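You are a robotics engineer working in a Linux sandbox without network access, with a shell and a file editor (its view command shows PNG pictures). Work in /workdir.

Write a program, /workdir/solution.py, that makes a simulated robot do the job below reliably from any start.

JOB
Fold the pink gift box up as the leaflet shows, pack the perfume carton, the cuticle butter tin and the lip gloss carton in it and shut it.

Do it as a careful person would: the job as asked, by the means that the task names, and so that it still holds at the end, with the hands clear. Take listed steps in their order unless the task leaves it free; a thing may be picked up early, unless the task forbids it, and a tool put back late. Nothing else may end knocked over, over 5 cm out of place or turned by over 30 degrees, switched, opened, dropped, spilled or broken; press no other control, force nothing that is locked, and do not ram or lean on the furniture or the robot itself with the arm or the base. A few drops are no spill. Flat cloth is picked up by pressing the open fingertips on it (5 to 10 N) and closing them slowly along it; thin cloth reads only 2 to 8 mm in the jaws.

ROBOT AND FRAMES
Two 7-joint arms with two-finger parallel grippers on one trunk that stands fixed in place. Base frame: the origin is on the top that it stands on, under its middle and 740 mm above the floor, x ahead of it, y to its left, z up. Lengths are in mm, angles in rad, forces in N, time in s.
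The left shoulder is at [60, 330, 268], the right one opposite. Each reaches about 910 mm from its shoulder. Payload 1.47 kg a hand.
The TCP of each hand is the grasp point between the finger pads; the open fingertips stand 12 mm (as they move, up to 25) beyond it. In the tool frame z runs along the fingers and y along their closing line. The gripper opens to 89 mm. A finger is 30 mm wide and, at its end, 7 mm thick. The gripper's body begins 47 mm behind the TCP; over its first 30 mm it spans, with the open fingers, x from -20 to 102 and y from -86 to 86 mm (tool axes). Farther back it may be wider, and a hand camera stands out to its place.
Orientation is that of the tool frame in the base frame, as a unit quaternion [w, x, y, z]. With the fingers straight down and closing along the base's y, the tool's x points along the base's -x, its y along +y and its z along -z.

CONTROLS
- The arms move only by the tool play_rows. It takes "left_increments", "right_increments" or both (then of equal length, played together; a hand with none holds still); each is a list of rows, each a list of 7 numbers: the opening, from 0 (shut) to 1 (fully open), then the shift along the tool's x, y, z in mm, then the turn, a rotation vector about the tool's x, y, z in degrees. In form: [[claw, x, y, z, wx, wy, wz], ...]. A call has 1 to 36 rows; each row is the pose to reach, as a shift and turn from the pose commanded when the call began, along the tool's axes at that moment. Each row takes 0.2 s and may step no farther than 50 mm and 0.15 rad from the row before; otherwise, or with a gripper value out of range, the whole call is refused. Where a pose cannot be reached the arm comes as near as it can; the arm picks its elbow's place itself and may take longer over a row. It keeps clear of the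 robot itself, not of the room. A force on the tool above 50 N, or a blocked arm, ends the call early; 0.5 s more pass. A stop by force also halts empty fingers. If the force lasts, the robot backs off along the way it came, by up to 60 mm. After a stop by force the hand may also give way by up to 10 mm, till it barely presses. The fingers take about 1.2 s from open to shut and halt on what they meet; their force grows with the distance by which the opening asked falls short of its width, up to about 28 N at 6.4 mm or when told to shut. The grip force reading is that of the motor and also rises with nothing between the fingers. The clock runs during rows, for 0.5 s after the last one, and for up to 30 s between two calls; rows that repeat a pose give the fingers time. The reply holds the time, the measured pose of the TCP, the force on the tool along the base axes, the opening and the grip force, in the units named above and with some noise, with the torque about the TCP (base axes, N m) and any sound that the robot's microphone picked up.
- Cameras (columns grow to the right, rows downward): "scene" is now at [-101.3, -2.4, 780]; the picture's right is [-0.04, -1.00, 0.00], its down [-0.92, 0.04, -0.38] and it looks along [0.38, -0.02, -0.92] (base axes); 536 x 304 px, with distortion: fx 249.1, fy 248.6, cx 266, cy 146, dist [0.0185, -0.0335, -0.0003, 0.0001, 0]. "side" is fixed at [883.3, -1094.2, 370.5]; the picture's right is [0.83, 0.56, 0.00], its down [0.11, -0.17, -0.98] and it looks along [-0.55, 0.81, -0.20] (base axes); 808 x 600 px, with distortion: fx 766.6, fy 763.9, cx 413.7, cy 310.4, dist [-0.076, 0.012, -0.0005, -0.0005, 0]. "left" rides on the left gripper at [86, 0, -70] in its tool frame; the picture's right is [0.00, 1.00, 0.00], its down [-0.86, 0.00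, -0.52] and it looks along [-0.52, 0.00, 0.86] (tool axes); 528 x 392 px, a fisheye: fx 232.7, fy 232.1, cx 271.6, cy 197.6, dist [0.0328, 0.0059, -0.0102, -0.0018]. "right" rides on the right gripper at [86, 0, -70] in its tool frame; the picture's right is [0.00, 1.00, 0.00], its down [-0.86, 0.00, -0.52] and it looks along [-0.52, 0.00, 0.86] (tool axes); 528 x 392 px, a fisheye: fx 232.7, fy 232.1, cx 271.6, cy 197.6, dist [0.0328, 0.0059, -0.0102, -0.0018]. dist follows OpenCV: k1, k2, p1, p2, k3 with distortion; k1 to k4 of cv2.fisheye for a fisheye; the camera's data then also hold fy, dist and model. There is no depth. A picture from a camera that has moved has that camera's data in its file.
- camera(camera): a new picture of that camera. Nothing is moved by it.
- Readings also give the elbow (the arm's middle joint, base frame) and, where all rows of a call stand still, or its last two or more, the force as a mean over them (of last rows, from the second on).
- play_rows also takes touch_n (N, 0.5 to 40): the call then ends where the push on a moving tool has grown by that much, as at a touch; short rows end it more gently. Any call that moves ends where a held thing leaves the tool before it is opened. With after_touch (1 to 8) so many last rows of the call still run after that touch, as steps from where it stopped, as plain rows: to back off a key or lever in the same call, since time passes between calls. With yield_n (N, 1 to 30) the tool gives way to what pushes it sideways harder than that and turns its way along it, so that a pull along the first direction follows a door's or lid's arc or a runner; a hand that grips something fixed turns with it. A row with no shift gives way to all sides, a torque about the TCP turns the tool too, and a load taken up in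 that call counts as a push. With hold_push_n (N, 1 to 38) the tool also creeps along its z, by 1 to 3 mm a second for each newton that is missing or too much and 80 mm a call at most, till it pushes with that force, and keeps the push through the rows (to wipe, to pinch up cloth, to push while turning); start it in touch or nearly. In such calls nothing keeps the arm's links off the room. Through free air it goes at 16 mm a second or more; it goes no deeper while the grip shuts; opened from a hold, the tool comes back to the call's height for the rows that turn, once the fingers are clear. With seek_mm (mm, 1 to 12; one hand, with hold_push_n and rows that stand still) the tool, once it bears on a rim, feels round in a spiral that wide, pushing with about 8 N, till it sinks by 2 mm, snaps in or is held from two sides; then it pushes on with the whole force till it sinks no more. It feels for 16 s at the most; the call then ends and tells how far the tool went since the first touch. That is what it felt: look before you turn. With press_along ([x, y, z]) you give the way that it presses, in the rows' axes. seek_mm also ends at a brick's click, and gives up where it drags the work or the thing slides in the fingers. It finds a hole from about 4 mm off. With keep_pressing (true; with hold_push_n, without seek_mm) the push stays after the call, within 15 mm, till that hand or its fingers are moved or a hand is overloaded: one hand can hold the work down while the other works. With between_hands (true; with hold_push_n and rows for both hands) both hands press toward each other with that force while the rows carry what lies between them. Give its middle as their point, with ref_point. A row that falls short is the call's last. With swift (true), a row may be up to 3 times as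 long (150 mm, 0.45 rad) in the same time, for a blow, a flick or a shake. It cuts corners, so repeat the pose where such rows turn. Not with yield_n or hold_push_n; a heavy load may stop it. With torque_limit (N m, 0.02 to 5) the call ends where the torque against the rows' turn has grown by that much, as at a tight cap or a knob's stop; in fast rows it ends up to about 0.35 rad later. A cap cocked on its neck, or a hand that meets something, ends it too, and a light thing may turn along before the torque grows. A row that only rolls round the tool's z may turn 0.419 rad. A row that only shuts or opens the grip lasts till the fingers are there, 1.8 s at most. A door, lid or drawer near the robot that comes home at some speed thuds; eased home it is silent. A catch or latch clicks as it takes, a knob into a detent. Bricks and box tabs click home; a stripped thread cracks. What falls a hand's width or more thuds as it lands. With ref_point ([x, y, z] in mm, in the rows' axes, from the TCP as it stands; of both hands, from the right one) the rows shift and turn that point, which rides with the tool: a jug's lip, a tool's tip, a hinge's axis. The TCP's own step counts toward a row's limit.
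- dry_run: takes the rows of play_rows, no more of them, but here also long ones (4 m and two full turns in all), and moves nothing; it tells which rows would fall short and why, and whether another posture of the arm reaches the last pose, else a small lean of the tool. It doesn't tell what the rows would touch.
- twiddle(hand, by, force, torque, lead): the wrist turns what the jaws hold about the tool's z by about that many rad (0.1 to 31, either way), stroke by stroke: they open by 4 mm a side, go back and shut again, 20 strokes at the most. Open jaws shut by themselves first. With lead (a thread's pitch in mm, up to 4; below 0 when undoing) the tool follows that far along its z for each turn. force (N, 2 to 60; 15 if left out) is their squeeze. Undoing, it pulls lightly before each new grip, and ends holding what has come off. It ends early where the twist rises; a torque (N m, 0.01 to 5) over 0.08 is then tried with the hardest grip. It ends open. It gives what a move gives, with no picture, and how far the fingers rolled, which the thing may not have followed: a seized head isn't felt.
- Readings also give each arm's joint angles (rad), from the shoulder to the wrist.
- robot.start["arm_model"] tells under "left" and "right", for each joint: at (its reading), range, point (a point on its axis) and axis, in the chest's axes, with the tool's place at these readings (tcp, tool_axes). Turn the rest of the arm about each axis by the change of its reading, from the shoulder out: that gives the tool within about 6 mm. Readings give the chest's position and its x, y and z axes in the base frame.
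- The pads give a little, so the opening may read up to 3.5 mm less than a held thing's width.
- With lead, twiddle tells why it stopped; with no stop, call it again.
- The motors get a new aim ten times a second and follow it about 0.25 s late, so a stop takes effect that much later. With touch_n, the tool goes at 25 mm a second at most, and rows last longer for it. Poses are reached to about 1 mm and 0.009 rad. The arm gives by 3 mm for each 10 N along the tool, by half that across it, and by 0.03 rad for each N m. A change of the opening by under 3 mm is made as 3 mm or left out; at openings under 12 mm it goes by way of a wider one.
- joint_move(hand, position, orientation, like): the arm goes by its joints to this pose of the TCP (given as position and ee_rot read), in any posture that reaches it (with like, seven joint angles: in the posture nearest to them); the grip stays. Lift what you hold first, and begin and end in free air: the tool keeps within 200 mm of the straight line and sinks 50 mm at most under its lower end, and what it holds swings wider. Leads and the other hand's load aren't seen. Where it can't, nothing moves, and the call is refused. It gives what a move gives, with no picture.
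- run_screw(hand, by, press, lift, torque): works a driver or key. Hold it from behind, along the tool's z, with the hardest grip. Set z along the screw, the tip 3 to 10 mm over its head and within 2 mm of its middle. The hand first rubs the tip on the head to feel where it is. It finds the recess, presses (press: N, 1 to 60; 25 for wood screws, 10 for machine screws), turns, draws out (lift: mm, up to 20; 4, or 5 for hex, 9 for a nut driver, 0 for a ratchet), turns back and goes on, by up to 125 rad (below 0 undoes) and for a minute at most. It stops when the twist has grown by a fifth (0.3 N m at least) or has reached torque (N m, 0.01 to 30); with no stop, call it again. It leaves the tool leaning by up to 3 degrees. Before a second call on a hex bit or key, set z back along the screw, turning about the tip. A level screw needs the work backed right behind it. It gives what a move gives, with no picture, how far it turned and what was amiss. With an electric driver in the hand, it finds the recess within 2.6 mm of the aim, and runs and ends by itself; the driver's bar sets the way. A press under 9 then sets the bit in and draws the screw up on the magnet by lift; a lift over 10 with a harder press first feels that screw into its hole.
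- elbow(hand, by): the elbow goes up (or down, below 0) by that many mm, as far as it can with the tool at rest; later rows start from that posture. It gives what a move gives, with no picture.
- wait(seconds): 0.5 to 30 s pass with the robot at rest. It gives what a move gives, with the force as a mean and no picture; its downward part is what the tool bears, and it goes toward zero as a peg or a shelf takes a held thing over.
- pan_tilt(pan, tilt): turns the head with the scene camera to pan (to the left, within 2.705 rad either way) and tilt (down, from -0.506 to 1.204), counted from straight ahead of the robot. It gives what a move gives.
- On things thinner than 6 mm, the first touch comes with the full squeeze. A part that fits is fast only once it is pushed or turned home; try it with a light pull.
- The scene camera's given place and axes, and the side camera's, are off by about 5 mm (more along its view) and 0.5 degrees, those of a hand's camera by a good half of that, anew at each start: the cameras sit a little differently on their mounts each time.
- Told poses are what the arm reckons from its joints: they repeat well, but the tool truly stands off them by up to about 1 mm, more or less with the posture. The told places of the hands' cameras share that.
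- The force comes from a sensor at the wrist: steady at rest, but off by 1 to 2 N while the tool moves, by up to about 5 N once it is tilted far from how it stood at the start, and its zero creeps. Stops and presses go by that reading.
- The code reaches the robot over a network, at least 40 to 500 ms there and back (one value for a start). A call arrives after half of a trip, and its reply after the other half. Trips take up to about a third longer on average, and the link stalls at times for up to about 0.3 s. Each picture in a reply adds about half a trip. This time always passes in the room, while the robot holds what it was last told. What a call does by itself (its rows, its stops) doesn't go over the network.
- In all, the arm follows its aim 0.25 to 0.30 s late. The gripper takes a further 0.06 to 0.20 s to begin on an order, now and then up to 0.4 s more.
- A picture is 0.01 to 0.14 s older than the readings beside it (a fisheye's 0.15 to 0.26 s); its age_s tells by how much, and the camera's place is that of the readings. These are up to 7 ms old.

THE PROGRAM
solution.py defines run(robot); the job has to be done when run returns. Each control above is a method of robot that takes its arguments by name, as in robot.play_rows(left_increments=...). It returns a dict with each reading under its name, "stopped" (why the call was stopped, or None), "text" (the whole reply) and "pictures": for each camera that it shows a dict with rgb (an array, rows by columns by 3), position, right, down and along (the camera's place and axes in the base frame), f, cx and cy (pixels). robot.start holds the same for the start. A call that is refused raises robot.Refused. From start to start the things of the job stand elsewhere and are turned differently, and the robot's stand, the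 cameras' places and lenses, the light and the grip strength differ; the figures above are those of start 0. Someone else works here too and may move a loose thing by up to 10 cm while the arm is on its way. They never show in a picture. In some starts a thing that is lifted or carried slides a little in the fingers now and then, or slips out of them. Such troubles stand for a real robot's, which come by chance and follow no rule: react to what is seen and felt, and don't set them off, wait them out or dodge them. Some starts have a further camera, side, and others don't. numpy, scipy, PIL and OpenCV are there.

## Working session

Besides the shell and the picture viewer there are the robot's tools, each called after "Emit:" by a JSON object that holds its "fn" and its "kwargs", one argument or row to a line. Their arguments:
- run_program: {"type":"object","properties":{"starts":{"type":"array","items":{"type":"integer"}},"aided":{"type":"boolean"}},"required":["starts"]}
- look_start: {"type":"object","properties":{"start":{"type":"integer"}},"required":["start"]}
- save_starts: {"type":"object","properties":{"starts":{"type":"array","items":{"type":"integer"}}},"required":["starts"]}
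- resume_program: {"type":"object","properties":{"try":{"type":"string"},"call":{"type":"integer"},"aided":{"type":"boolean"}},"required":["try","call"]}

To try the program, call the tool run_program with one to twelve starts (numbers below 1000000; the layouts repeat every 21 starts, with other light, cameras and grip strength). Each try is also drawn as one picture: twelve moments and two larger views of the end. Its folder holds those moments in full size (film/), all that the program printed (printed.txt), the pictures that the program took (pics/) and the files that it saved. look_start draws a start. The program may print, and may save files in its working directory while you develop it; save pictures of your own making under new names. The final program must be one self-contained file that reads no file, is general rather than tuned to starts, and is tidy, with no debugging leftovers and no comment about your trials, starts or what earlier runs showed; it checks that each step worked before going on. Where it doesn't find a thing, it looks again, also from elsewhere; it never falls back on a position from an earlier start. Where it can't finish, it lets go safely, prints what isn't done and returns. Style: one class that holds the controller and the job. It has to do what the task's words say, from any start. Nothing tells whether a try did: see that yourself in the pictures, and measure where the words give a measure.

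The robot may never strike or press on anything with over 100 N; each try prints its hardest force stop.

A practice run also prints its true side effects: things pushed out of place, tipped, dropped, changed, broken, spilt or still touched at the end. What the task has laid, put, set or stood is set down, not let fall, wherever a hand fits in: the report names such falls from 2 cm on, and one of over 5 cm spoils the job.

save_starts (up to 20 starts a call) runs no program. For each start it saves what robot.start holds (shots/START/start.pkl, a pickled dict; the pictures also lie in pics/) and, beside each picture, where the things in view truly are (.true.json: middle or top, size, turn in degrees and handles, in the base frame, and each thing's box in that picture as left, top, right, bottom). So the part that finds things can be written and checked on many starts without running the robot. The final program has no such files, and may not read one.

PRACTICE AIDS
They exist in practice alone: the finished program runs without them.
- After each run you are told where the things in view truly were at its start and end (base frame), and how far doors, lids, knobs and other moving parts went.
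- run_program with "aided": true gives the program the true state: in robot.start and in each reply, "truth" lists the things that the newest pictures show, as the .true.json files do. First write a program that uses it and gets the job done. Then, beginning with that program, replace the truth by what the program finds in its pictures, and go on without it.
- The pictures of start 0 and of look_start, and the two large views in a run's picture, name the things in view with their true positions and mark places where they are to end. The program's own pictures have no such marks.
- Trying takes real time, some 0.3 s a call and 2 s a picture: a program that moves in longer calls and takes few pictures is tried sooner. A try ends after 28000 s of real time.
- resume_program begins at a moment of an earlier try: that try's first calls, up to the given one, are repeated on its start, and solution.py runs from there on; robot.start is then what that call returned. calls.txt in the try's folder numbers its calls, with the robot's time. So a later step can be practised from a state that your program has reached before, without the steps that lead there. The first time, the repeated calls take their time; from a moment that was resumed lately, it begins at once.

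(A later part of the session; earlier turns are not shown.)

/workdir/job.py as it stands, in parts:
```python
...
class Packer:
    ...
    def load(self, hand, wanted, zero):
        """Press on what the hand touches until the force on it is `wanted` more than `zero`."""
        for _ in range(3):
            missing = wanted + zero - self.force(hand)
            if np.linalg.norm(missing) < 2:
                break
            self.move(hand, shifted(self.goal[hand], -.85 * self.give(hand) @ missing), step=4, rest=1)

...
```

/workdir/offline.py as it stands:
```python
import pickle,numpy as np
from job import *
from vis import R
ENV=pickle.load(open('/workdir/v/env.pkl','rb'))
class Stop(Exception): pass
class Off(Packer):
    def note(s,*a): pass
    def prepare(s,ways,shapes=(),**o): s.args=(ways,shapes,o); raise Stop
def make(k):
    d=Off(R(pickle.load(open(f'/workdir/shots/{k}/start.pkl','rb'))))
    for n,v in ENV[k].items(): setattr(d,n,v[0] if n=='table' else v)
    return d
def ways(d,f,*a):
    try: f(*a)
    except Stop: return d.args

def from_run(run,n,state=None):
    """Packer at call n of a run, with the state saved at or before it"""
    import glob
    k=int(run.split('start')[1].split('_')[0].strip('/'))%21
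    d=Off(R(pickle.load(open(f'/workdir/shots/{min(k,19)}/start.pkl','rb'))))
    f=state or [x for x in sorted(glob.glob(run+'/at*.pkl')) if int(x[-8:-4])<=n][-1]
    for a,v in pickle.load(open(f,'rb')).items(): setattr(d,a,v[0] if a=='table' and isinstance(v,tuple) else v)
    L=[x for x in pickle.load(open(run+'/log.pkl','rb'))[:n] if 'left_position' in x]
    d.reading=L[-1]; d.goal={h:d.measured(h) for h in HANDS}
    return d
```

```bash
cd /workdir; tail -n +381 src/e_job.py; cat mins2.py
```

```text
                     ('inner', side): (30, 20), **{(ear, end): (None, 5) for ear in ('front ear', 'back ear') for end in (1, -1)}})
        if self.locked:
            self.clamp(OTHER[hand], -side)
        else:
            self.square_walls(OTHER[hand], -side, hold)
        clicks = self.clicks
        if caging:
            self.follow(hand, caging, step=12)
            self.note('caged')
        if not creased:
            self.follow(hand, raising[:2], step=20)
            zero, felt = self.force(hand), []
            self.follow(hand, raising[2:], step=12)
            self.note('raised')
            sag = self.give(hand) @ turn(Z, self.place[2]) @ [side * .3, 0, 1]
            for u, z, lean, force in ((86, 73, 15, 8), (85, 71, 13, 14), (83, 68, 6, 18), (81, 65, 0, 14)):
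                self.move(hand, shifted(placed(self.over_side(side, u, z, lean), self.place), -sag * force), step=2, rest=1)
                self.note('ridge', self.local(self.measured(hand).p + self.measured(hand).R[:, 2] * reach(0), self.place))
                felt.append(self.force(hand)[2] - zero[2])
            if max(felt) < 4:
                raise Blocked('the side flap did not come up')
            self.wait(6)
            if self.measured(hand).p[2] - reach(0) > 67:
                raise Blocked('the ridge of the side flap rests on a wall')
            self.creased.add(side)
            self.follow(hand, [self.over_side(side, 100, 95, 20), self.over_side(side, 150, 135, 40)], step=20)
            self.note('off')
            self.follow(hand, rolling[:1], rest=3)
        zero = self.force(hand)
        self.follow(hand, rolling[1:], step=5, rest=1)
        self.note('rolled')
        self.grip(hand, 0)
        self.note('shut', self.reading[hand + '_opening'])
        self.load(hand, np.zeros(3), zero)
        self.note('centred', self.reading[hand + '_opening'], self.local(self.measured(hand).p + self.measured(hand).R[:, 2] * reach(0), self.place))
        if not 6.5 < self.measured(hand).o < 13:
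            raise Blocked('the side walls did not close over the ears')
        self.move(hand, *[self.goal[hand]._replace(o=opening) for opening in (13, 13, 13, 20)], rest=1)
        self.note('open')
        self.move(hand, backed(self.goal[hand], 70), step=20)
        ridge = self.over_side(side, 88.5, 76, 0)
        self.follow(hand, [ridge], rest=5)
        self.note('above')
        self.press(hand, 28)
        self.note('pressed')
        if self.clicks > clicks:
            self.lock(side)
        self.withdraw(hand, 70)
        self.let_up(OTHER[hand])

    def lock(self, side):
        """Note that a side's tabs have clicked home, which holds its walls and ears square."""
        self.locked.add(side)
        parts = {'outer': 92, 'top': 92, 'inner': 86, 'front ear': 90, 'back ear': 90}
        square = {'front': 89, 'back': 89, **{(part, end): angle for part, angle in parts.items() for end in self.locked}}
        self.folds.update(square)
        self.doubts.update(dict.fromkeys(square, 1))

    @staticmethod
    def grasp(present, pitch, tilt=0):
        """The hand on a present, in a frame under its middle with x along its length."""
        return tip_at((0, 0, 3.5 + 15 * sin(pitch)), aim(X, (pitch, tilt)), present.width)

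    def way_in(self, present, pitch, side):
        """Poses of the box frame that take a present down into the box, the camera toward the front."""
        grasp, tip, poses = self.grasp(present, pitch), max(pitch - 21, 0), []
        for u, v, height, tilt, twist in present.way:
            R = turn(Y, -tilt * np.sign(u) * side) @ turn(Z, twist * side - 90) @ turn(Y, -tip)
            height += CARD + present.width / 2 * sin(tilt) + present.length / 2 * sin(tip)
            poses.append(Pose([side * u, v, height] + R @ grasp.p, R @ grasp.R, 0))
        return poses

    def pick_plan(self, name, hand, pitch):
        """Cost of the best grip of one hand on a present, and that grip in the present's frame."""
        present, place = PRESENTS[name], self.presents[name]
        angles = grid(np.arange(0, 360, 15 if present.length == present.width else 180), (0, -7, 7, -13, 13))
        options = [placed(shifted(self.grasp(present, pitch, tilt), Z * 4)._replace(o=present.width + 16), (0, 0, by))
                   for by, tilt, _ in angles]
        grips = self.stack([placed(option, place) for option in options])
        cost, balls = self.arm_cost(hand, grips, 'tray')
        cost = np.maximum(cost, self.arm_cost(hand, backed(grips, 100))[0]) + (angles[:, 1] / 11) ** 2
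        if self.lies_within(name, 0):
            cost += shortfall(self.gap(balls, self.card(0)), 0, 5)
        fingers = grips.p[:, None] + grid((-15, 0, 15), np.array([-1, 1]) * (present.width / 2 + 14)) @ np.swapaxes(grips.R, 1, 2)
        for other in set(self.presents) - {name}:
            beyond = abs(self.local(fingers, self.presents[other])[..., :2]) - np.array(PRESENTS[other][:2]) / 2
            cost += shortfall(beyond.max(-1).min(-1), 8, 8)
        return cost.min(), options[cost.argmin()]

    def pick_up(self, name, hand, grip, then):
        """Check from just above a present that it is still there, feel for what it lies on, grip it and lift it."""
        planned = self.presents[name]
        self.travel(hand, placed(backed(grip, 100), planned), [placed(grip, planned), *then])
        there = self.sight(name, self.view(hand), planned, 15)
        self.hints[name] = seen = self.presents.pop(name)
        if not there:
            raise Blocked(f'the {name} is not where it was')
        grip = placed(grip, np.r_[seen[:2], planned[2] + wrap(2 * (seen[2] - planned[2])) / 2])
        self.move(hand, backed(grip, 35), rest=1)
        if not self.move(hand, grip, shifted(grip, -Z * 12), step=3, touch_n=3) or self.goal[hand].p[2] > grip.p[2] + 6:
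            raise Blocked(f'the fingers did not come down beside the {name}')
        self.move(hand, shifted(self.goal[hand], Z * 3.5), rest=1)
        self.picked = (hand, self.goal[hand])
        self.busy.add(hand)
        self.grip(hand, 0)
        self.note('grip', self.reading[hand + '_opening'], self.picked[1].p - grip.p)
        self.move(hand, shifted(self.goal[hand], Z * 15), shifted(backed(self.goal[hand], 40), Z * 15), step=15, rest=2)
        self.check_grip(hand)

    def check_grip(self, hand):
        if self.measured(hand).o < 10:
            self.picked = None
            raise Blocked('the present is not between the fingers')

    def set_down(self, hand):
        """Lower the present until it is borne, and let go of it."""
        self.move(hand, shifted(self.goal[hand], -Z * 16), step=1.5, touch_n=3)
        self.note('down', self.local(self.goal[hand].p, self.place), self.reading[hand + '_opening'])
        self.grip(hand, self.measured(hand).o + 6)
        self.picked = None
        self.withdraw(hand, 90)

    def pack(self, name):
        present, ways = PRESENTS[name], []
        for pitch, side in itertools.product((12, 21, 30), self.packing_sides):
            extra = {hand: self.pick_plan(name, hand, pitch)[0] + pitch / 100 for hand in HANDS}
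            work = [pose._replace(o=present.width) for pose in self.way_in(present, pitch, side)]
            ways.append(dict(work=work, extra=extra, pitch=pitch, side=side))
        way, hand = self.prepare(ways) if not self.lies_within(name, 0) else self.rate(ways, (), self.place[None])[1][0]
        poses = self.way_in(present, way['pitch'], way['side'])
        self.pick_up(name, hand, self.pick_plan(name, hand, way['pitch'])[1], [placed(pose, self.place) for pose in poses])
        self.travel(hand, placed(poses[0], self.place))
        self.check_grip(hand)
        self.confirm(hand)
        # A touch well down in the box is the floor or another present. Higher up, it is the rim.
        if self.follow(hand, poses[1:], step=12, touch_n=7) and self.goal[hand].p[2] > poses[-1].p[2] + 32:
            raise Blocked(f'the {name} does not go into the box')
        self.packing_sides = (way['side'],)
        self.hints[name] = np.r_[self.goal[hand].p[:2], self.place[2] + 90]
        self.set_down(hand)

    def lies_within(self, name, margin):
        """Whether a present is in the box, so far from the front and the side walls."""
        outline = self.local(rim(present_shape(PRESENTS[name])[0], lying()(self.presents[name])), self.place)
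        return abs(outline[:, 0]).max() < 89 - margin and -56 + margin < outline[:, 1].min() and outline[:, 1].max() < 62

    def crease_tuck(self):
        """Press the tuck flap's edge down toward the lid's hinge, so that the flap folds and the lid stays."""
        ways = []
        for side, camera in itertools.product((1, -1), (-Y, Y)):
            sweep = []
            for angle in np.linspace(self.folds['tuck'], 146, 12):
                lid = np.interp(angle, (self.folds['tuck'], 90), (self.folds['lid'], -20))
                turned, shift = panel_frames({**self.folds, 'lid': lid, 'tuck': angle})['tuck']
                edge, face = np.array([(0, 278, 1.5), (0, 261.4, 0)]) @ turned.T + shift
                sweep.append(tip_at((side * 45, edge[1] + 1.6, max(edge[2], face[2]) + .5), aim(camera)))
            ways += [dict(work=[shifted(sweep[0], Z * 25), *sweep], hold=hold) for hold in self.far_holds(side)]
        way, hand = self.prepare(ways, [{'lid': -30}])
        self.take_places(hand, way['work'][0], way['hold'])
        self.expect({'tuck': (88, 10), 'lid': (None, 8)})
        self.follow(hand, way['work'][1:], step=12)
        self.note('tuck')
        self.wait(8)
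        self.follow(hand, way['work'][:2:-1], step=30)
        self.let_up(OTHER[hand])

    def fold_wing(self, side):
        """Turn a wing of the lid in as far as it goes, so that it springs back to nearly square."""
        wing, sweep = ('wing', side), []
        for angle in np.linspace(self.folds[wing] - 28, 156, 13):
            part = np.clip((angle - 10) / 134, 0, 1)
            R = aim((side, -.6 * part), (side * (40 - 10 * part), 18 - 43 * part))
            sweep.append(self.behind(wing, (side * 120, 158), R, {wing: angle}))
        entry = shifted(sweep[0], [side * 30, 15, 40])
        way, hand = self.prepare([dict(work=[entry, *sweep], hold=hold) for hold in self.far_holds(side)])
        self.take_places(hand, entry, way['hold'])
        self.approach(hand, sweep[0], wing, 'lid')
        self.expect({wing: (89, 10), 'lid': (None, 5), 'tuck': (None, 5)})
        self.follow(hand, sweep[1:], step=20)
        self.note('wing')
        self.wait(8)
        self.follow(hand, sweep[:4:-1], step=20)
        self.withdraw(hand, 70)
        self.let_up(OTHER[hand])

    def shut_lid(self):
        """Straddle the lid's upper crease: one finger brings the lid down and the other steers the tuck flap in."""
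        # The lid's angle, how far from that crease the rear finger pushes it, the opening and the hand's tilt.
        keys = ((0, 20, 78, 0), (18, 20, 78, 0), (30, 20, 75, 0), (36, 21, 66, 0), (42, 26, 42.7, 4), (46, 30, 42.7, 11),
                (50, 34, 42.7, 17), (54, 38, 46.2, 20), (58, 42, 46.2, 21), (62, 42, 46.2, 24), (66, 42, 46.2, 25),
                (71, 39, 54, 0), (76, 34, 58, 0), (83, 26, 61, 0), (91, 16, 61, 0))
        keys = [(self.folds['lid'] - 12, 18, 84, 0), *(key for key in keys if key[0] > min(self.folds['lid'], 45))]
        ways = []
        for side in (1, -1):
            sweep = []
            for lid, behind, opening, tilt in keys:
                turned, shift = panel_frames({'back': 90, 'lid': lid})['lid']
                rear = turned @ [-side * 15, 221.4 - behind, 0] + shift + Y * 2 * self.tried['lid']
                sweep.append(tip_at(rear - turn(X, tilt) @ Y * opening / 2, aim(-side * X, (0, -tilt)), opening))
            ways.append(dict(work=[shifted(sweep[0], Z * 45), *sweep],
                             hold=tip_at((side * 102, -10, 62.5), aim(side * X, (side * 25, 0)))))
        way, hand = self.prepare(ways)
        self.take_places(hand, way['work'][0], way['hold'], 20)
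        self.approach(hand, way['work'][1], 'lid', 'tuck')
        self.expect({'lid': (90, 10), 'tuck': (90, 8), **{('wing', side): (None, 5) for side in (1, -1)}})
        zero = self.force(hand)
        for pose in way['work'][2:]:
            if np.linalg.norm(self.force(hand) - zero) > 11:
                self.tried['lid'] += 1
                self.expect({'lid': (40, 25)})
                raise Blocked('the tuck flap has landed on the front wall')
            self.follow(hand, [pose], step=8, rest=1)
            self.note('shut', self.reading[hand + '_gripper_force'])
        self.wait(4)
        self.withdraw(hand, 50)
        self.note('released')
        self.let_up(OTHER[hand])

    def press_lid(self):
        """Press the lid's front edge home."""
        way, hand = self.prepare([dict(work=[tip_at((0, -38, 100), aim(camera)), tip_at((0, -38, 62), aim(camera))])
                                  for camera in (X, -X, Y, -Y)])
        self.travel(hand, placed(shifted(way['work'][0], Z * 20), self.place))
        self.confirm(hand)
        self.expect({'lid': (91, 8)})
        self.follow(hand, way['work'], step=8, touch_n=12)
        self.move(hand, self.goal[hand], rest=8, hold_push_n=12)
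        self.note('pressed', self.measured(hand).p[2] - reach(0))
        self.tried['home'] += self.measured(hand).p[2] - reach(0) < 66
        self.withdraw(hand, 70)

    # ---- The job

    def let_go(self):
        """Bring both hands clear, the one that holds the box last. A present in the hand goes back where it lay."""
        if self.picked:
            hand, pose = self.picked
            with contextlib.suppress(Blocked):
                self.withdraw(hand, 50)
                self.busy.add(hand)
                self.travel(hand, shifted(backed(pose, 40), Z * 25)._replace(o=0))
                self.move(hand, shifted(pose, Z * 8)._replace(o=0), step=12, touch_n=5)
                self.set_down(hand)
        loaded = set(self.picked[:1] if self.picked else ())
        for hand in sorted(set(HANDS) - loaded, key=lambda hand: hand in self.busy):
            with contextlib.suppress(Blocked):
                if self.measured(hand).p[2] < 230 or hand in self.busy:
                    self.let_up(hand)
        self.busy = loaded

    def ensure(self, what, done, step, *arguments):
        """Do a step, and look, until it is done."""
        self.shunned, self.tried = [], Counter()
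        for _ in range(7):
            if done():
                return
            self.note('step', what)
            try:
                step(*arguments)
            except Blocked as trouble:
                print(f'{self.reading["t"]:.0f} s: trying again to {what}: {trouble}')
                self.shunned.append(self.place)
                self.let_go()
            self.look()
        if not done():
            raise Failed(f'could not {what}')

    def bend(self, what, crease, angle, step, *arguments):
        self.ensure(what, lambda: self.folds[crease] > angle, step, *arguments)

    def stand_leaflet(self, what, place):
        self.ensure(what, lambda: np.linalg.norm((self.locate_leaflet() - place) * [1, 1, 2]) < 18, self.slide_leaflet, place)

    def make_room(self):
        """If the leaflet stands where both hands have to work, it waits at the table's end until the box is shut."""
        if self.off_leaflet(WORKPLACE, self.leaflet) < 150:
            tray = self.local(spread(grid((-.5, .5), (-.5, .5)) * [*TRAY, 0], self.tray), self.table)
            end = -np.sign(self.local(WORKPLACE, self.table)[0]) * (TABLE[0] - LEAFLET[0] - 130) / 2
            place = np.r_[spread(np.array([end, max(55, tray[:, 1].max() + 35), 0]), self.table)[0, :2], self.table[2]]
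            self.way_home = np.linspace(place, self.leaflet, 4)[1:]
            self.stand_leaflet('move the leaflet aside', place)

    def tidy_up(self):
        if len(self.way_home):
            self.stand_leaflet('put the leaflet back', self.way_home[-1])

    def fold_tray(self):
        self.bend('fold the front wall up', 'front', 74, self.fold_front)
        self.bend('bend the tuck flap', 'tuck', 14, self.lift_tuck)
        self.bend('fold the back wall up', 'back', 72, self.fold_back)
        for side, (wall, ear) in itertools.product((1, -1), ((-1, 'front ear'), (1, 'back ear'))):
            self.bend(f'turn a {ear} in', (ear, side), 68, self.fold_ear, side, wall)
        for side in (-1, 1):
            self.ensure('bend a side flap', lambda: sum(self.folds[part, side] for part in ('outer', 'top', 'inner')) > 18,
                        self.lift_side, side)
            self.ensure('roll a side wall in', lambda: side in self.locked, self.roll_side, side)
            self.ensure('tip the lid back', lambda: self.folds['lid'] < -7, self.tip_lid_back)

    def pack_presents(self):
        def packed(name):
            if name not in self.presents:
                self.locate(name)
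            return self.lies_within(name, 8)  # The lid's flaps need room along the walls.
        for _ in range(2):  # The second time round shows whether packing one has shoved another.
            for name in PRESENTS:
                self.ensure(f'pack the {name}', functools.partial(packed, name), self.pack, name)
            self.presents, self.hints = {}, dict.fromkeys(PRESENTS, self.place)

    def fold_lid(self):
        self.bend('fold the tuck flap', 'tuck', 76, self.crease_tuck)
        for side in (1, -1):
            self.bend('fold a wing of the lid', ('wing', side), 82, self.fold_wing, side)
        self.reserved = self.way_home
        self.bend('bring the lid down', 'lid', 66, self.shut_lid)
        self.ensure('press the lid home', lambda: self.tried['home'] and self.folds['lid'] > 80, self.press_lid)

    def work(self):
        stages = [('find the things', self.survey), ('make room', self.make_room), ('fold the box up', self.fold_tray),
                  ('pack the presents', self.pack_presents), ('shut the box', self.fold_lid), ('tidy up', self.tidy_up)]
        try:
            while stages:
                stages[0][1]()
                stages.pop(0)
        except (Failed, Blocked) as trouble:
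            print(f'Stopped: {trouble}. Not done: {", ".join(what for what, _ in stages)}.')
            self.let_go()
        else:
            print('The box is folded, packed and shut.')


def run(robot):
    Packer(robot).work()
from mins import *
for k in (0,8,13,6,9,2,7):
    d=make(k); out=[]; d.locked=set()
    if k in(2,7): d.leaflet=np.array([350.,-549,270]) if k==7 else np.array([395.,-502,270])
    for name,res,f,a in ops(d):
        W,S,_=ways(d,f,*a); free=d.dangers()<6; c,ch=d.rate(W,S,PLACES[free],12); j=c.argmin()
        out.append(f'{name}:{c[j]:.1f}/{(c<3).sum()}'); d.folds.update(res)
    print(k,*out,flush=True)
```

```bash
cd /workdir; cat t25.py; cat mins.py; ls runs | tail -60; grep -n "plan\|step" runs/086*69*/full.txt | head -40 | cut -c1-200
```

```text
from why import *
d=make(7)
for run,n in (('086_start70',112),('086_start81',801),('086_start86',44),('086_start74',123),('087_start123',827),('090_start217',111),('087_start121',430)):
    L=pickle.load(open(f'runs/{run}/log.pkl','rb')); print(run,n)
    for i in range(n-3,n+2):
        r=L[i]
        if 'left_position' not in r: continue
        d.reading=r; a,b=d.arm('left'),d.arm('right')
        print('  ',i+1,[np.round(r[h+'_position']).astype(int).tolist() for h in HANDS],int(d.gap(a[:13],b[:13])),int(d.arm_gap(a,b)))
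import sys
from why import *
def ops(d):
    yield 'F',{'front':84},d.fold_front,()
    yield 'T',{'tuck':24},d.lift_tuck,()
    yield 'B',{'back':80},d.fold_back,()
    for s,(w,e) in itertools.product((1,-1),((-1,'front ear'),(1,'back ear'))): yield e[0]+'+-'[s<0],{(e,s):82},d.fold_ear,(s,w)
    for s in (-1,1):
        yield 'L',{('inner',s):26},d.lift_side,(s,)
        yield 'R',{},d.roll_side,(s,)
        d.lock(s)
        if s<0: yield 'tip',{'lid':-13},d.tip_lid_back,()
    yield 'CT',{'tuck':88},d.crease_tuck,()
    for s in (1,-1): yield 'W',{('wing',s):89},d.fold_wing,(s,)
    yield 'S',{'lid':76},d.shut_lid,()
if __name__=='__main__':
  for k in sys.argv[1:]:
    d=make(int(k)); out=[]
    for name,res,f,a in ops(d):
        W,S,_=ways(d,f,*a); free=d.dangers()<6; c,ch=d.rate(W,S,PLACES[free],12); j=c.argmin()
        out.append(f'{name}:{c[j]:.1f}{ch[j][1][0]}{PLACES[free][j].astype(int).tolist()}n{(c<3).sum()}'.replace(' ','')); d.folds.update(res)
    print(k,*out,flush=True)
079_start55
079_start58
080_start50
081_start50
082_start7
083_start64
083_start66
083_start67
083_start69
083_start74
083_start75
083_start77
083_start78
083_start80
083_start82
083_start83
084_start18
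085_start14
085_start18
085_start4
086_start100
086_start103
086_start66
086_start67
086_start69
086_start70
086_start72
086_start74
086_start81
086_start86
087_start110
087_start115
087_start116
087_start118
087_start120
087_start121
087_start122
087_start123
087_start125
087_start66
087_start72
087_start86
088_start210
088_start212
088_start216
088_start217
088_start218
088_start219
088_start221
088_start223
088_start224
088_start225
088_start228
088_start229
090_start216
090_start217
090_start223
090_start228
091_start217
092_start217
```

```bash
cd /workdir; cat why.py; ls runs/086_start69; grep -n "plan\|step" runs/086_start69/full.txt | head -50 | cut -c1-200; python - <<'E'
import pickle
L=pickle.load(open('runs/086_start69/log.pkl','rb'))
print(len(L), L[5].keys())
E
```

```text
from offline import *
def arm_terms(d,hand,pose):
    balls,roll,strain=d.posture(hand,pose); c,r=balls[:-4,:3],balls[:-4,3]
    return dict(p=pose.p.round(),strain=round(float(strain),1),roll=int(roll),wall=int((d.off_walls(c)-r).min()),leaf=int((d.off_leaflet(c,d.leaflet)-r).min()),post=int(d.gap(balls[:-4],POST)),own=int(d.gap(balls[:16],balls[-7:])),col=int(d.gap(balls[:20],COLUMN[OTHER[hand]])),tray=int((d.off_tray(c)-r).min()),cost=round(float(d.arm_cost(hand,pose)[0]),1)),balls
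def fmt(t): return ' '.join(f'{k}={v}' for k,v in t.items())
def explain(d,ways,shapes,place):
    place=np.array(place,float); (c,),((way,hand),)=d.rate(ways,shapes,place[None]); pts=np.vstack([box_points({**d.folds,**s}) for s in ({},*shapes)]); w=spread(pts,place)
    print('cost %.1f'%c,hand,way.get('tag'),'box %.1f'%d.box_cost(pts,place[None])[0],'feet',d.off_edges(spread(grid((-75,75),(-40,40)),place)).min().round(),'wall',d.off_walls(w).min().round(),'leaf',d.off_leaflet(w,d.leaflet).min().round(),'tray',d.off_tray(w).min().round())
    hb=None
    if way.get('hold'): t,hb=arm_terms(d,OTHER[hand],placed(way['hold'],place)); print(' hold',fmt(t))
    W=way['work']
    for k in sorted(set(np.linspace(0,len(W)-1,6).round().astype(int))):
        P=placed(W[k],place); t,b=arm_terms(d,hand,P); print(' ',k,fmt(t),'gap',hb is not None and (int(min(d.gap(b[13:],hb),d.gap(b,hb[13:]))),int(d.gap(b[:13],hb[:13]))),'edge',int(d.off_edges(P.p)))
def show_route(d,hand,target,other=None):
    way,c=d.route(hand,target,other); print('cost',c)
    ob=other and d.posture(OTHER[hand],other)[0]
    for P in way: t,b=arm_terms(d,hand,P); print(fmt(t),other and int(d.gap(b,ob)))
def plot(d,places=(),s=.35):
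    im=np.full((int(1400*s),int(1500*s),3),255,np.uint8); px=lambda P:np.c_[(750-P[:,1])*s,(850-P[:,0])*s].round().astype(np.int32)
    poly=lambda o,pl,c:cv2.polylines(im,[px(spread(np.c_[o,np.zeros(len(o))],pl))],True,c,1)
    poly(rectangle(*TABLE),d.table,(0,120,200)); poly(np.array(rectangle(420,152))+[0,76],d.leaflet,(255,0,0)); poly(rectangle(*TRAY),d.tray,(0,0,0))
    for c in ((0,0),(60,330),(60,-330)): cv2.circle(im,tuple(map(int,px(np.array([c]))[0])),int(55*s),(90,90,90),1)
    for pl,c in zip([d.place,*places],[(200,0,255),(0,160,0),(255,120,0),(0,0,0)]):
        for n,(*_,o) in PANELS.items(): poly(o,pl,c)
    return im
at0035.pkl
at0116.pkl
at0156.pkl
at0190.pkl
at0229.pkl
at0253.pkl
at0296.pkl
at0331.pkl
at0368.pkl
at0427.pkl
at0449.pkl
at0486.pkl
at0542.pkl
at0561.pkl
at0579.pkl
at0621.pkl
at0641.pkl
at0676.pkl
at0708.pkl
at0759.pkl
at0773.pkl
calls.txt
film
film.png
full.txt
log.pkl
look0035.pkl
look0047.pkl
look0059.pkl
look0069.pkl
look0080.pkl
look0090.pkl
look0116.pkl
look0130.pkl
look0156.pkl
look0167.pkl
look0190.pkl
look0206.pkl
look0229.pkl
look0253.pkl
look0270.pkl
look0296.pkl
look0307.pkl
look0331.pkl
look0343.pkl
look0368.pkl
look0382.pkl
look0427.pkl
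look0449.pkl
look0462.pkl
look0486.pkl
look0499.pkl
look0539.pkl
look0557.pkl
look0578.pkl
look0595.pkl
look0641.pkl
look0653.pkl
look0676.pkl
look0689.pkl
look0708.pkl
look0723.pkl
look0759.pkl
look0773.pkl
pics
printed.txt
solution.py
surveyviews.pkl
773 dict_keys(['stopped', 'text', 'taken'])
```

```bash
cd /workdir; grep -n "\*" runs/086_start69/full.txt | head -40 | cut -c1-200; python - <<'E'
import pickle, numpy as np
for run in ('086_start69','087_start115','087_start72'):
    L=pickle.load(open(f'runs/{run}/log.pkl','rb'))
    last=None; print(run)
    for i,r in enumerate(L):
        t=r.get('truth')
        if not t: continue
        for th in (t if isinstance(t,list) else t.values()):
            nm=th.get('name','')
            if 'tray' in nm:
                p=np.r_[th.get('middle',th.get('top')), th.get('turn',0)]
                if last is None or np.abs(p-last).max()>1.5:
                    print(i+1,nm,p.round(1), np.round(r.get('left_position',0)), np.round(r.get('right_position',0))); last=p
E
```

```text
1:#10 [23/1]* survey [1.02, 1.27, 1.06, 0.79] [-56.6   9.   44.9] [-90.8  28.3  44.9] [445.6  52.8  52.7] [ 148. -136.   72.]
17:#47 [164/14]* look 1 0.85 [ 187. -175.   91.] err u+1.9 v+3.7 y-0.3 
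173:#415 [1517/89]*   ! heard: click, click
223:#528 [1949/104]*   ! heard: click, click
326:#679 [2412/129]*  confirm left 0.08 22 err u+0.8 v+5.0 y-0.6 t+=94-3 fe-=90-4 be-=90-4
377:#773 [2708/143]* PRINT The box is folded, packed and shut.
086_start69
087_start115
087_start72
```

```bash
cd /workdir; head -75 runs/086_start69/full.txt | cut -c1-220; python - <<'E'
import pickle, numpy as np
L=pickle.load(open(f'runs/086_start69/log.pkl','rb'))
for i,r in enumerate(L[:60]):
    print(i, list(r.keys())[:6], 'truth' in r)
E
```

```text
#10 [23/1]* survey [1.02, 1.27, 1.06, 0.79] [-56.6   9.   44.9] [-90.8  28.3  44.9] [445.6  52.8  52.7] [ 148. -136.   72.]
#14 [44/2] square left [ 0.9 -0.7  0.   2.7  0.9  1.1  1.4] [0.77, -0.595, 0.25, 2.709, 0.667, 0.923, 1.644] |  | l[-0.  0.  0.] r[ 0. -0.  0.] [ 144. -140.   71.]
#15 [47/2]  view left 0.85 0.85 126 err u+1.7 v-0.5 y-0.4 
#18 [67/3]  view left 0.86 0.81 208 err u+0.2 v-0.5 y-0.4 
#23 [90/4]  view right 0.87 0.85 327 err u+0.2 v-0.5 y-0.3 
#25 [98/5] square right [-0.  -0.8  0.   2.8 -0.1  1.4 -0.5] [0.14, -0.695, -0.188, 2.758, 0.089, 1.443, -0.735] |  | l[0. 0. 0.] r[0. 0. 0.] [ 144. -140.   71.]
#26 [100/5]  view right 0.81 0.72 442 err u+0.9 v+0.5 y-0.7 
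#29 [107/6]  view left 0.82 0.80 560 err u+0.8 v+0.4 y-0.8 
#32 [116/7]  view right 0.81 0.64 627 err u+0.6 v+0.5 y-0.8 
#35 [123/8]  view left 0.81 0.83 749 err u+0.6 v+0.6 y-0.7 
#35 [123/8] look 7 0.81 [ 144. -140.   71.] err u+0.6 v+0.6 y-0.7 
#35 [123/8] STEP fold the front wall up
#35 [123/8] 397.5 right [ 143.7 -139.2   70.3] (1, array([1., 0., 0.]))
#35 [128/13] drag 0.3 right [114. -42.   0.] [0. 0. 0.] 30
#39 [142/13] square right [ 1.1 -0.2  0.   2.7  0.2  0.6  0.2] [0.899, -0.185, 0.164, 2.742, 0.052, 0.585, 0.297] |  | l[ 0.  0. -0.] r[0. 1. 0.] [ 144. -140.   71.]
#47 [164/14]  view right 0.85 0.85 136 err u+1.9 v+3.7 y-0.3 
#47 [164/14]* look 1 0.85 [ 187. -175.   91.] err u+1.9 v+3.7 y-0.3 
#47 [164/14] 17.4 right [ 183.2 -173.2   90.7] (1, array([-1., -0., -0.]))
#47 [164/14] drag 0.5 left [0. 0. 0.] [-35.  35.   0.] 0
#51 [176/14] square left [ 1.3  0.4  0.   2.  -0.2  0.8  1.5] [1.232, 0.396, 0.093, 1.991, -0.056, 0.756, 1.368] |  | l[ 0.  0. -0.] r[0. 0. 0.] [ 187. -175.   91.]
#57 [192/14]   ! stopped in row 3 (left hand): the held thing left the tool; the commanded pose is now the measured one
#59 [196/15]  view left 0.82 0.82 115 err u+0.7 v+0.1 y-0.8 
#59 [196/15] look 1 0.82 [ 148. -150.   92.] err u+0.7 v+0.1 y-0.8 
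#59 [196/15] 26.9 right [ 147.8 -149.3   91.2] (1, array([-1., -0., -0.]))
#59 [196/15] drag 0.8 left [114. -42.   0.] [0. 0. 0.] 30
#65 [214/16]   ! stopped in row 3 (left hand): the held thing left the tool; the commanded pose is now the measured one
#69 [221/16]  view left 0.86 0.86 160 err u+0.2 v-0.9 y-0.4 
#69 [221/16] look 1 0.86 [ 185. -154.  113.] err u+0.2 v-0.9 y-0.4 
#69 [221/16] 9.6 right [ 185.8 -153.5  112.6] (1, array([-1., -0., -0.]))
#69 [222/17] drag 1.2 left [114. -42.   0.] [0. 0. 0.] 22
#75 [238/17]   ! stopped in row 3 (left hand): the held thing left the tool; the commanded pose is now the measured one
#78 [246/17] square left [ 0.9 -0.2  0.   2.4  0.4  0.8  1.7] [0.909, -0.192, -0.01, 2.396, 0.543, 0.843, 1.597] |  | l[1. 0. 0.] r[0. 0. 0.] [ 213. -150.  128.]
#80 [248/18]  view left 0.88 0.88 157 err u+0.4 v-1.1 y-0.0 
#80 [248/18] look 1 0.88 [ 213. -150.  128.] err u+0.4 v-1.1 y-0.0 
#80 [248/18] 6.0 right [ 213.7 -149.   128. ] (1, array([-1., -0., -0.]))
#80 [248/18] drag 0.7 left [114. -42.   0.] [0. 0. 0.] 8
#90 [271/19]  view left 0.91 0.91 156 err u+1.0 v-1.0 y-0.6 
#90 [271/19] look 1 0.91 [ 226. -145.  136.] err u+1.0 v-1.0 y-0.6 
#90 [271/19] 0.9 left [ 226.  -143.6  135.4] (-1, array([-1., -0., -0.]))
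#92 [278/19]  confirm right 0.75 75 err u+2.0 v-1.7 y-1.2 
#104 [326/19] pushed | front=138 fe-=-6 fe+=-6 | l[ 1. -5.  7.] r[ 2.  4. 27.] [ 222. -149.  138.]
#113 [360/21]  view left 0.90 0.90 121 err u+0.4 v-0.4 y-0.1 
#114 [364/23]  view right 0.86 0.73 166 err u+0.5 v-0.8 y+0.0 
#116 [372/25]  view left 0.93 0.92 279 err u+0.9 v-0.8 y+0.0 
#116 [372/25] look 3 0.93 [ 221. -150.  138.] err u+0.9 v-0.8 y+0.0 front=82+1 fe+=-1-0 fe-=-1-0
#116 [372/25] STEP bend the tuck flap
#116 [372/26] 224.5 left [ 220.9 -148.8  138. ] (45, array([-0., -1., -0.]), 15)
#116 [379/32] carry 5.0 [260. -80. 105.]
#118 [390/32] square left [ 1.1  0.3  0.   2.  -0.2  0.8  0.5] [1.005, 0.321, 0.117, 1.997, -0.054, 0.826, 0.422] | front=82 fe-=-1 fe+=-1 | l[-0. -0. -0.] r[ 0. -0.  0.] [ 221. -150.  138.]
#120 [392/32]  confirm left 0.85 58 err u-0.5 v-0.6 y-0.2 
#128 [409/33] square left [ 1.1  0.2  0.   2.1 -0.1  0.9 -1.6] [0.997, 0.213, 0.108, 2.073, -0.031, 0.855, -1.67] |  | l[ 0. -0.  0.] r[ 0. -0. -0.] [260. -80. 105.]
#130 [411/33]  view left 0.91 0.91 95 err u-0.2 v-0.5 y-0.6 
#130 [411/33] look 1 0.91 [260. -80. 105.] err u-0.2 v-0.5 y-0.6 
#130 [411/33] 4.6 right [260.5 -80.1 104.4] (45, array([-1., -0., -0.]), -15)
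#130 [411/33] carry 4.9 [260. -80. 105.]
#138 [431/34]  confirm left 0.61 47 err u-0.3 v+0.4 y-1.2 
#151 [469/35]  view left 0.77 0.77 172 err u+0.8 v-0.7 y-0.4 tuck=25+3
#153 [476/36]  view left 0.73 0.66 315 err u+0.9 v-0.7 y-0.2 tuck=25+4
#154 [480/37]  view right 0.73 0.00 315 err u+0.9 v-0.7 y-0.2 tuck=25+4
#156 [487/39]  view left 0.70 0.62 440 err u+1.2 v-1.3 y-0.1 tuck=25+4
#156 [487/39] look 4 0.70 [263. -80. 104.] err u+1.2 v-1.3 y-0.1 tuck=25+4
#156 [487/39] STEP fold the back wall up
#156 [488/39] 17.4 right [264.  -78.5 103.9] (1, 55, 203)
#156 [491/41] carry 3.8 [ 160. -140.  240.]
#158 [498/41]  confirm left 0.76 68 err u-0.7 v-0.4 y-0.1 tuck=25+4
#166 [531/42] square left [ 1.1 -0.4  0.   2.5 -0.1  0.9  1. ] [1.288, -0.375, -0.169, 2.499, 0.101, 0.918, 0.892] |  | l[-0. -0.  0.] r[-0.  0.  0.] [ 160. -139. -120.]
#167 [532/42]  view left 0.83 0.83 135 err u-0.7 v-1.1 y-0.8 tuck=25+4
#167 [532/42] look 1 0.83 [ 160. -139. -120.] err u-0.7 v-1.1 y-0.8 tuck=25+4
#167 [532/43] 1.6 right [ 159.4 -137.8  239.2] (-1, 55, 155)
#167 [532/43] carry 1.8 [ 160. -120.  240.]
#169 [538/43] square left [ 0.9 -0.5  0.   2.3 -0.2  1.3  0.2] [0.86, -0.44, -0.065, 2.285, -0.024, 1.295, 0.024] |  | l[-0. -0.  0.] r[-0.  0.  0.] [ 160. -139. -120.]
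#173 [553/43]  confirm left 0.87 72 err u-2.1 v-2.5 y-1.4 tuck=25+4
#177 [570/43] up | t-=-1 i-=1 tuck=34 lid=11 back=98 | l[ 3. -1. 21.] r[0. 1. 1.] [ 160. -139. -121.]
#180 [595/43] over | be-=-3 lid=14 back=138 tuck=26 | l[ 2. -1. 21.] r[-1. -0.  7.] [ 160. -139. -121.]
#185 [625/45]  view left 0.73 0.73 149 err u-1.7 v-0.8 y-0.1 w+=0+10
0 ['stopped', 'text', 't', 'left_position', 'left_ee_rot', 'left_wrist_force'] False
1 ['stopped', 'text', 'taken'] False
2 ['stopped', 'text', 't', 'left_position', 'left_ee_rot', 'left_wrist_force'] False
3 ['stopped', 'text', 'taken'] False
4 ['stopped', 'text', 't', 'left_position', 'left_ee_rot', 'left_wrist_force'] False
5 ['stopped', 'text', 'taken'] False
6 ['stopped', 'text', 't', 'left_position', 'left_ee_rot', 'left_wrist_force'] False
7 ['stopped', 'text', 'taken'] False
8 ['stopped', 'text', 't', 'left_position', 'left_ee_rot', 'left_wrist_force'] False
9 ['stopped', 'text', 'taken'] False
10 ['stopped', 'text', 't', 'left_position', 'left_ee_rot', 'left_wrist_force'] False
11 ['stopped', 'text', 't', 'left_position', 'left_ee_rot', 'left_wrist_force'] False
12 ['stopped', 'text', 't', 'left_position', 'left_ee_rot', 'left_wrist_force'] False
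13 ['stopped', 'text', 't', 'left_position', 'left_ee_rot', 'left_wrist_force'] False
14 ['stopped', 'text', 'taken'] False
15 ['stopped', 'text', 't', 'left_position', 'left_ee_rot', 'left_wrist_force'] False
16 ['stopped', 'text', 't', 'left_position', 'left_ee_rot', 'left_wrist_force'] False
17 ['stopped', 'text', 'taken'] False
18 ['stopped', 'text', 't', 'left_position', 'left_ee_rot', 'left_wrist_force'] False
19 ['stopped', 'text', 't', 'left_position', 'left_ee_rot', 'left_wrist_force'] False
20 ['stopped', 'text', 't', 'left_position', 'left_ee_rot', 'left_wrist_force'] False
21 ['stopped', 'text', 't', 'left_position', 'left_ee_rot', 'left_wrist_force'] False
22 ['stopped', 'text', 'taken'] False
23 ['stopped', 'text', 't', 'left_position', 'left_ee_rot', 'left_wrist_force'] False
24 ['stopped', 'text', 't', 'left_position', 'left_ee_rot', 'left_wrist_force'] False
25 ['stopped', 'text', 'taken'] False
26 ['stopped', 'text', 't', 'left_position', 'left_ee_rot', 'left_wrist_force'] False
27 ['stopped', 'text', 't', 'left_position', 'left_ee_rot', 'left_wrist_force'] False
28 ['stopped', 'text', 'taken'] False
29 ['stopped', 'text', 't', 'left_position', 'left_ee_rot', 'left_wrist_force'] False
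30 ['stopped', 'text', 't', 'left_position', 'left_ee_rot', 'left_wrist_force'] False
31 ['stopped', 'text', 'taken'] False
32 ['stopped', 'text', 't', 'left_position', 'left_ee_rot', 'left_wrist_force'] False
33 ['stopped', 'text', 't', 'left_position', 'left_ee_rot', 'left_wrist_force'] False
34 ['stopped', 'text', 'taken'] False
35 ['stopped', 'text', 't', 'left_position', 'left_ee_rot', 'left_wrist_force'] False
36 ['stopped', 'text', 't', 'left_position', 'left_ee_rot', 'left_wrist_force'] False
37 ['stopped', 'text', 't', 'left_position', 'left_ee_rot', 'left_wrist_force'] False
38 ['stopped', 'text', 't', 'left_position', 'left_ee_rot', 'left_wrist_force'] False
39 ['stopped', 'text', 't', 'left_position', 'left_ee_rot', 'left_wrist_force'] False
40 ['stopped', 'text', 't', 'left_position', 'left_ee_rot', 'left_wrist_force'] False
41 ['stopped', 'text', 't', 'left_position', 'left_ee_rot', 'left_wrist_force'] False
42 ['stopped', 'text', 't', 'left_position', 'left_ee_rot', 'left_wrist_force'] False
43 ['stopped', 'text', 't', 'left_position', 'left_ee_rot', 'left_wrist_force'] False
44 ['stopped', 'text', 't', 'left_position', 'left_ee_rot', 'left_wrist_force'] False
45 ['stopped', 'text', 't', 'left_position', 'left_ee_rot', 'left_wrist_force'] False
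46 ['stopped', 'text', 'taken'] False
47 ['stopped', 'text', 't', 'left_position', 'left_ee_rot', 'left_wrist_force'] False
48 ['stopped', 'text', 't', 'left_position', 'left_ee_rot', 'left_wrist_force'] False
49 ['stopped', 'text', 't', 'left_position', 'left_ee_rot', 'left_wrist_force'] False
50 ['stopped', 'text', 't', 'left_position', 'left_ee_rot', 'left_wrist_force'] False
51 ['stopped', 'text', 't', 'left_position', 'left_ee_rot', 'left_wrist_force'] False
52 ['stopped', 'text', 't', 'left_position', 'left_ee_rot', 'left_wrist_force'] False
53 ['stopped', 'text', 't', 'left_position', 'left_ee_rot', 'left_wrist_force'] False
54 ['stopped', 'text', 't', 'left_position', 'left_ee_rot', 'left_wrist_force'] False
55 ['stopped', 'text', 't', 'left_position', 'left_ee_rot', 'left_wrist_force'] False
56 ['stopped', 'text', 't', 'left_position', 'left_ee_rot', 'left_wrist_force'] False
57 ['stopped', 'text', 't', 'left_position', 'left_ee_rot', 'left_wrist_force'] False
58 ['stopped', 'text', 'taken'] False
59 ['stopped', 'text', 't', 'left_position', 'left_ee_rot', 'left_wrist_force'] False
```

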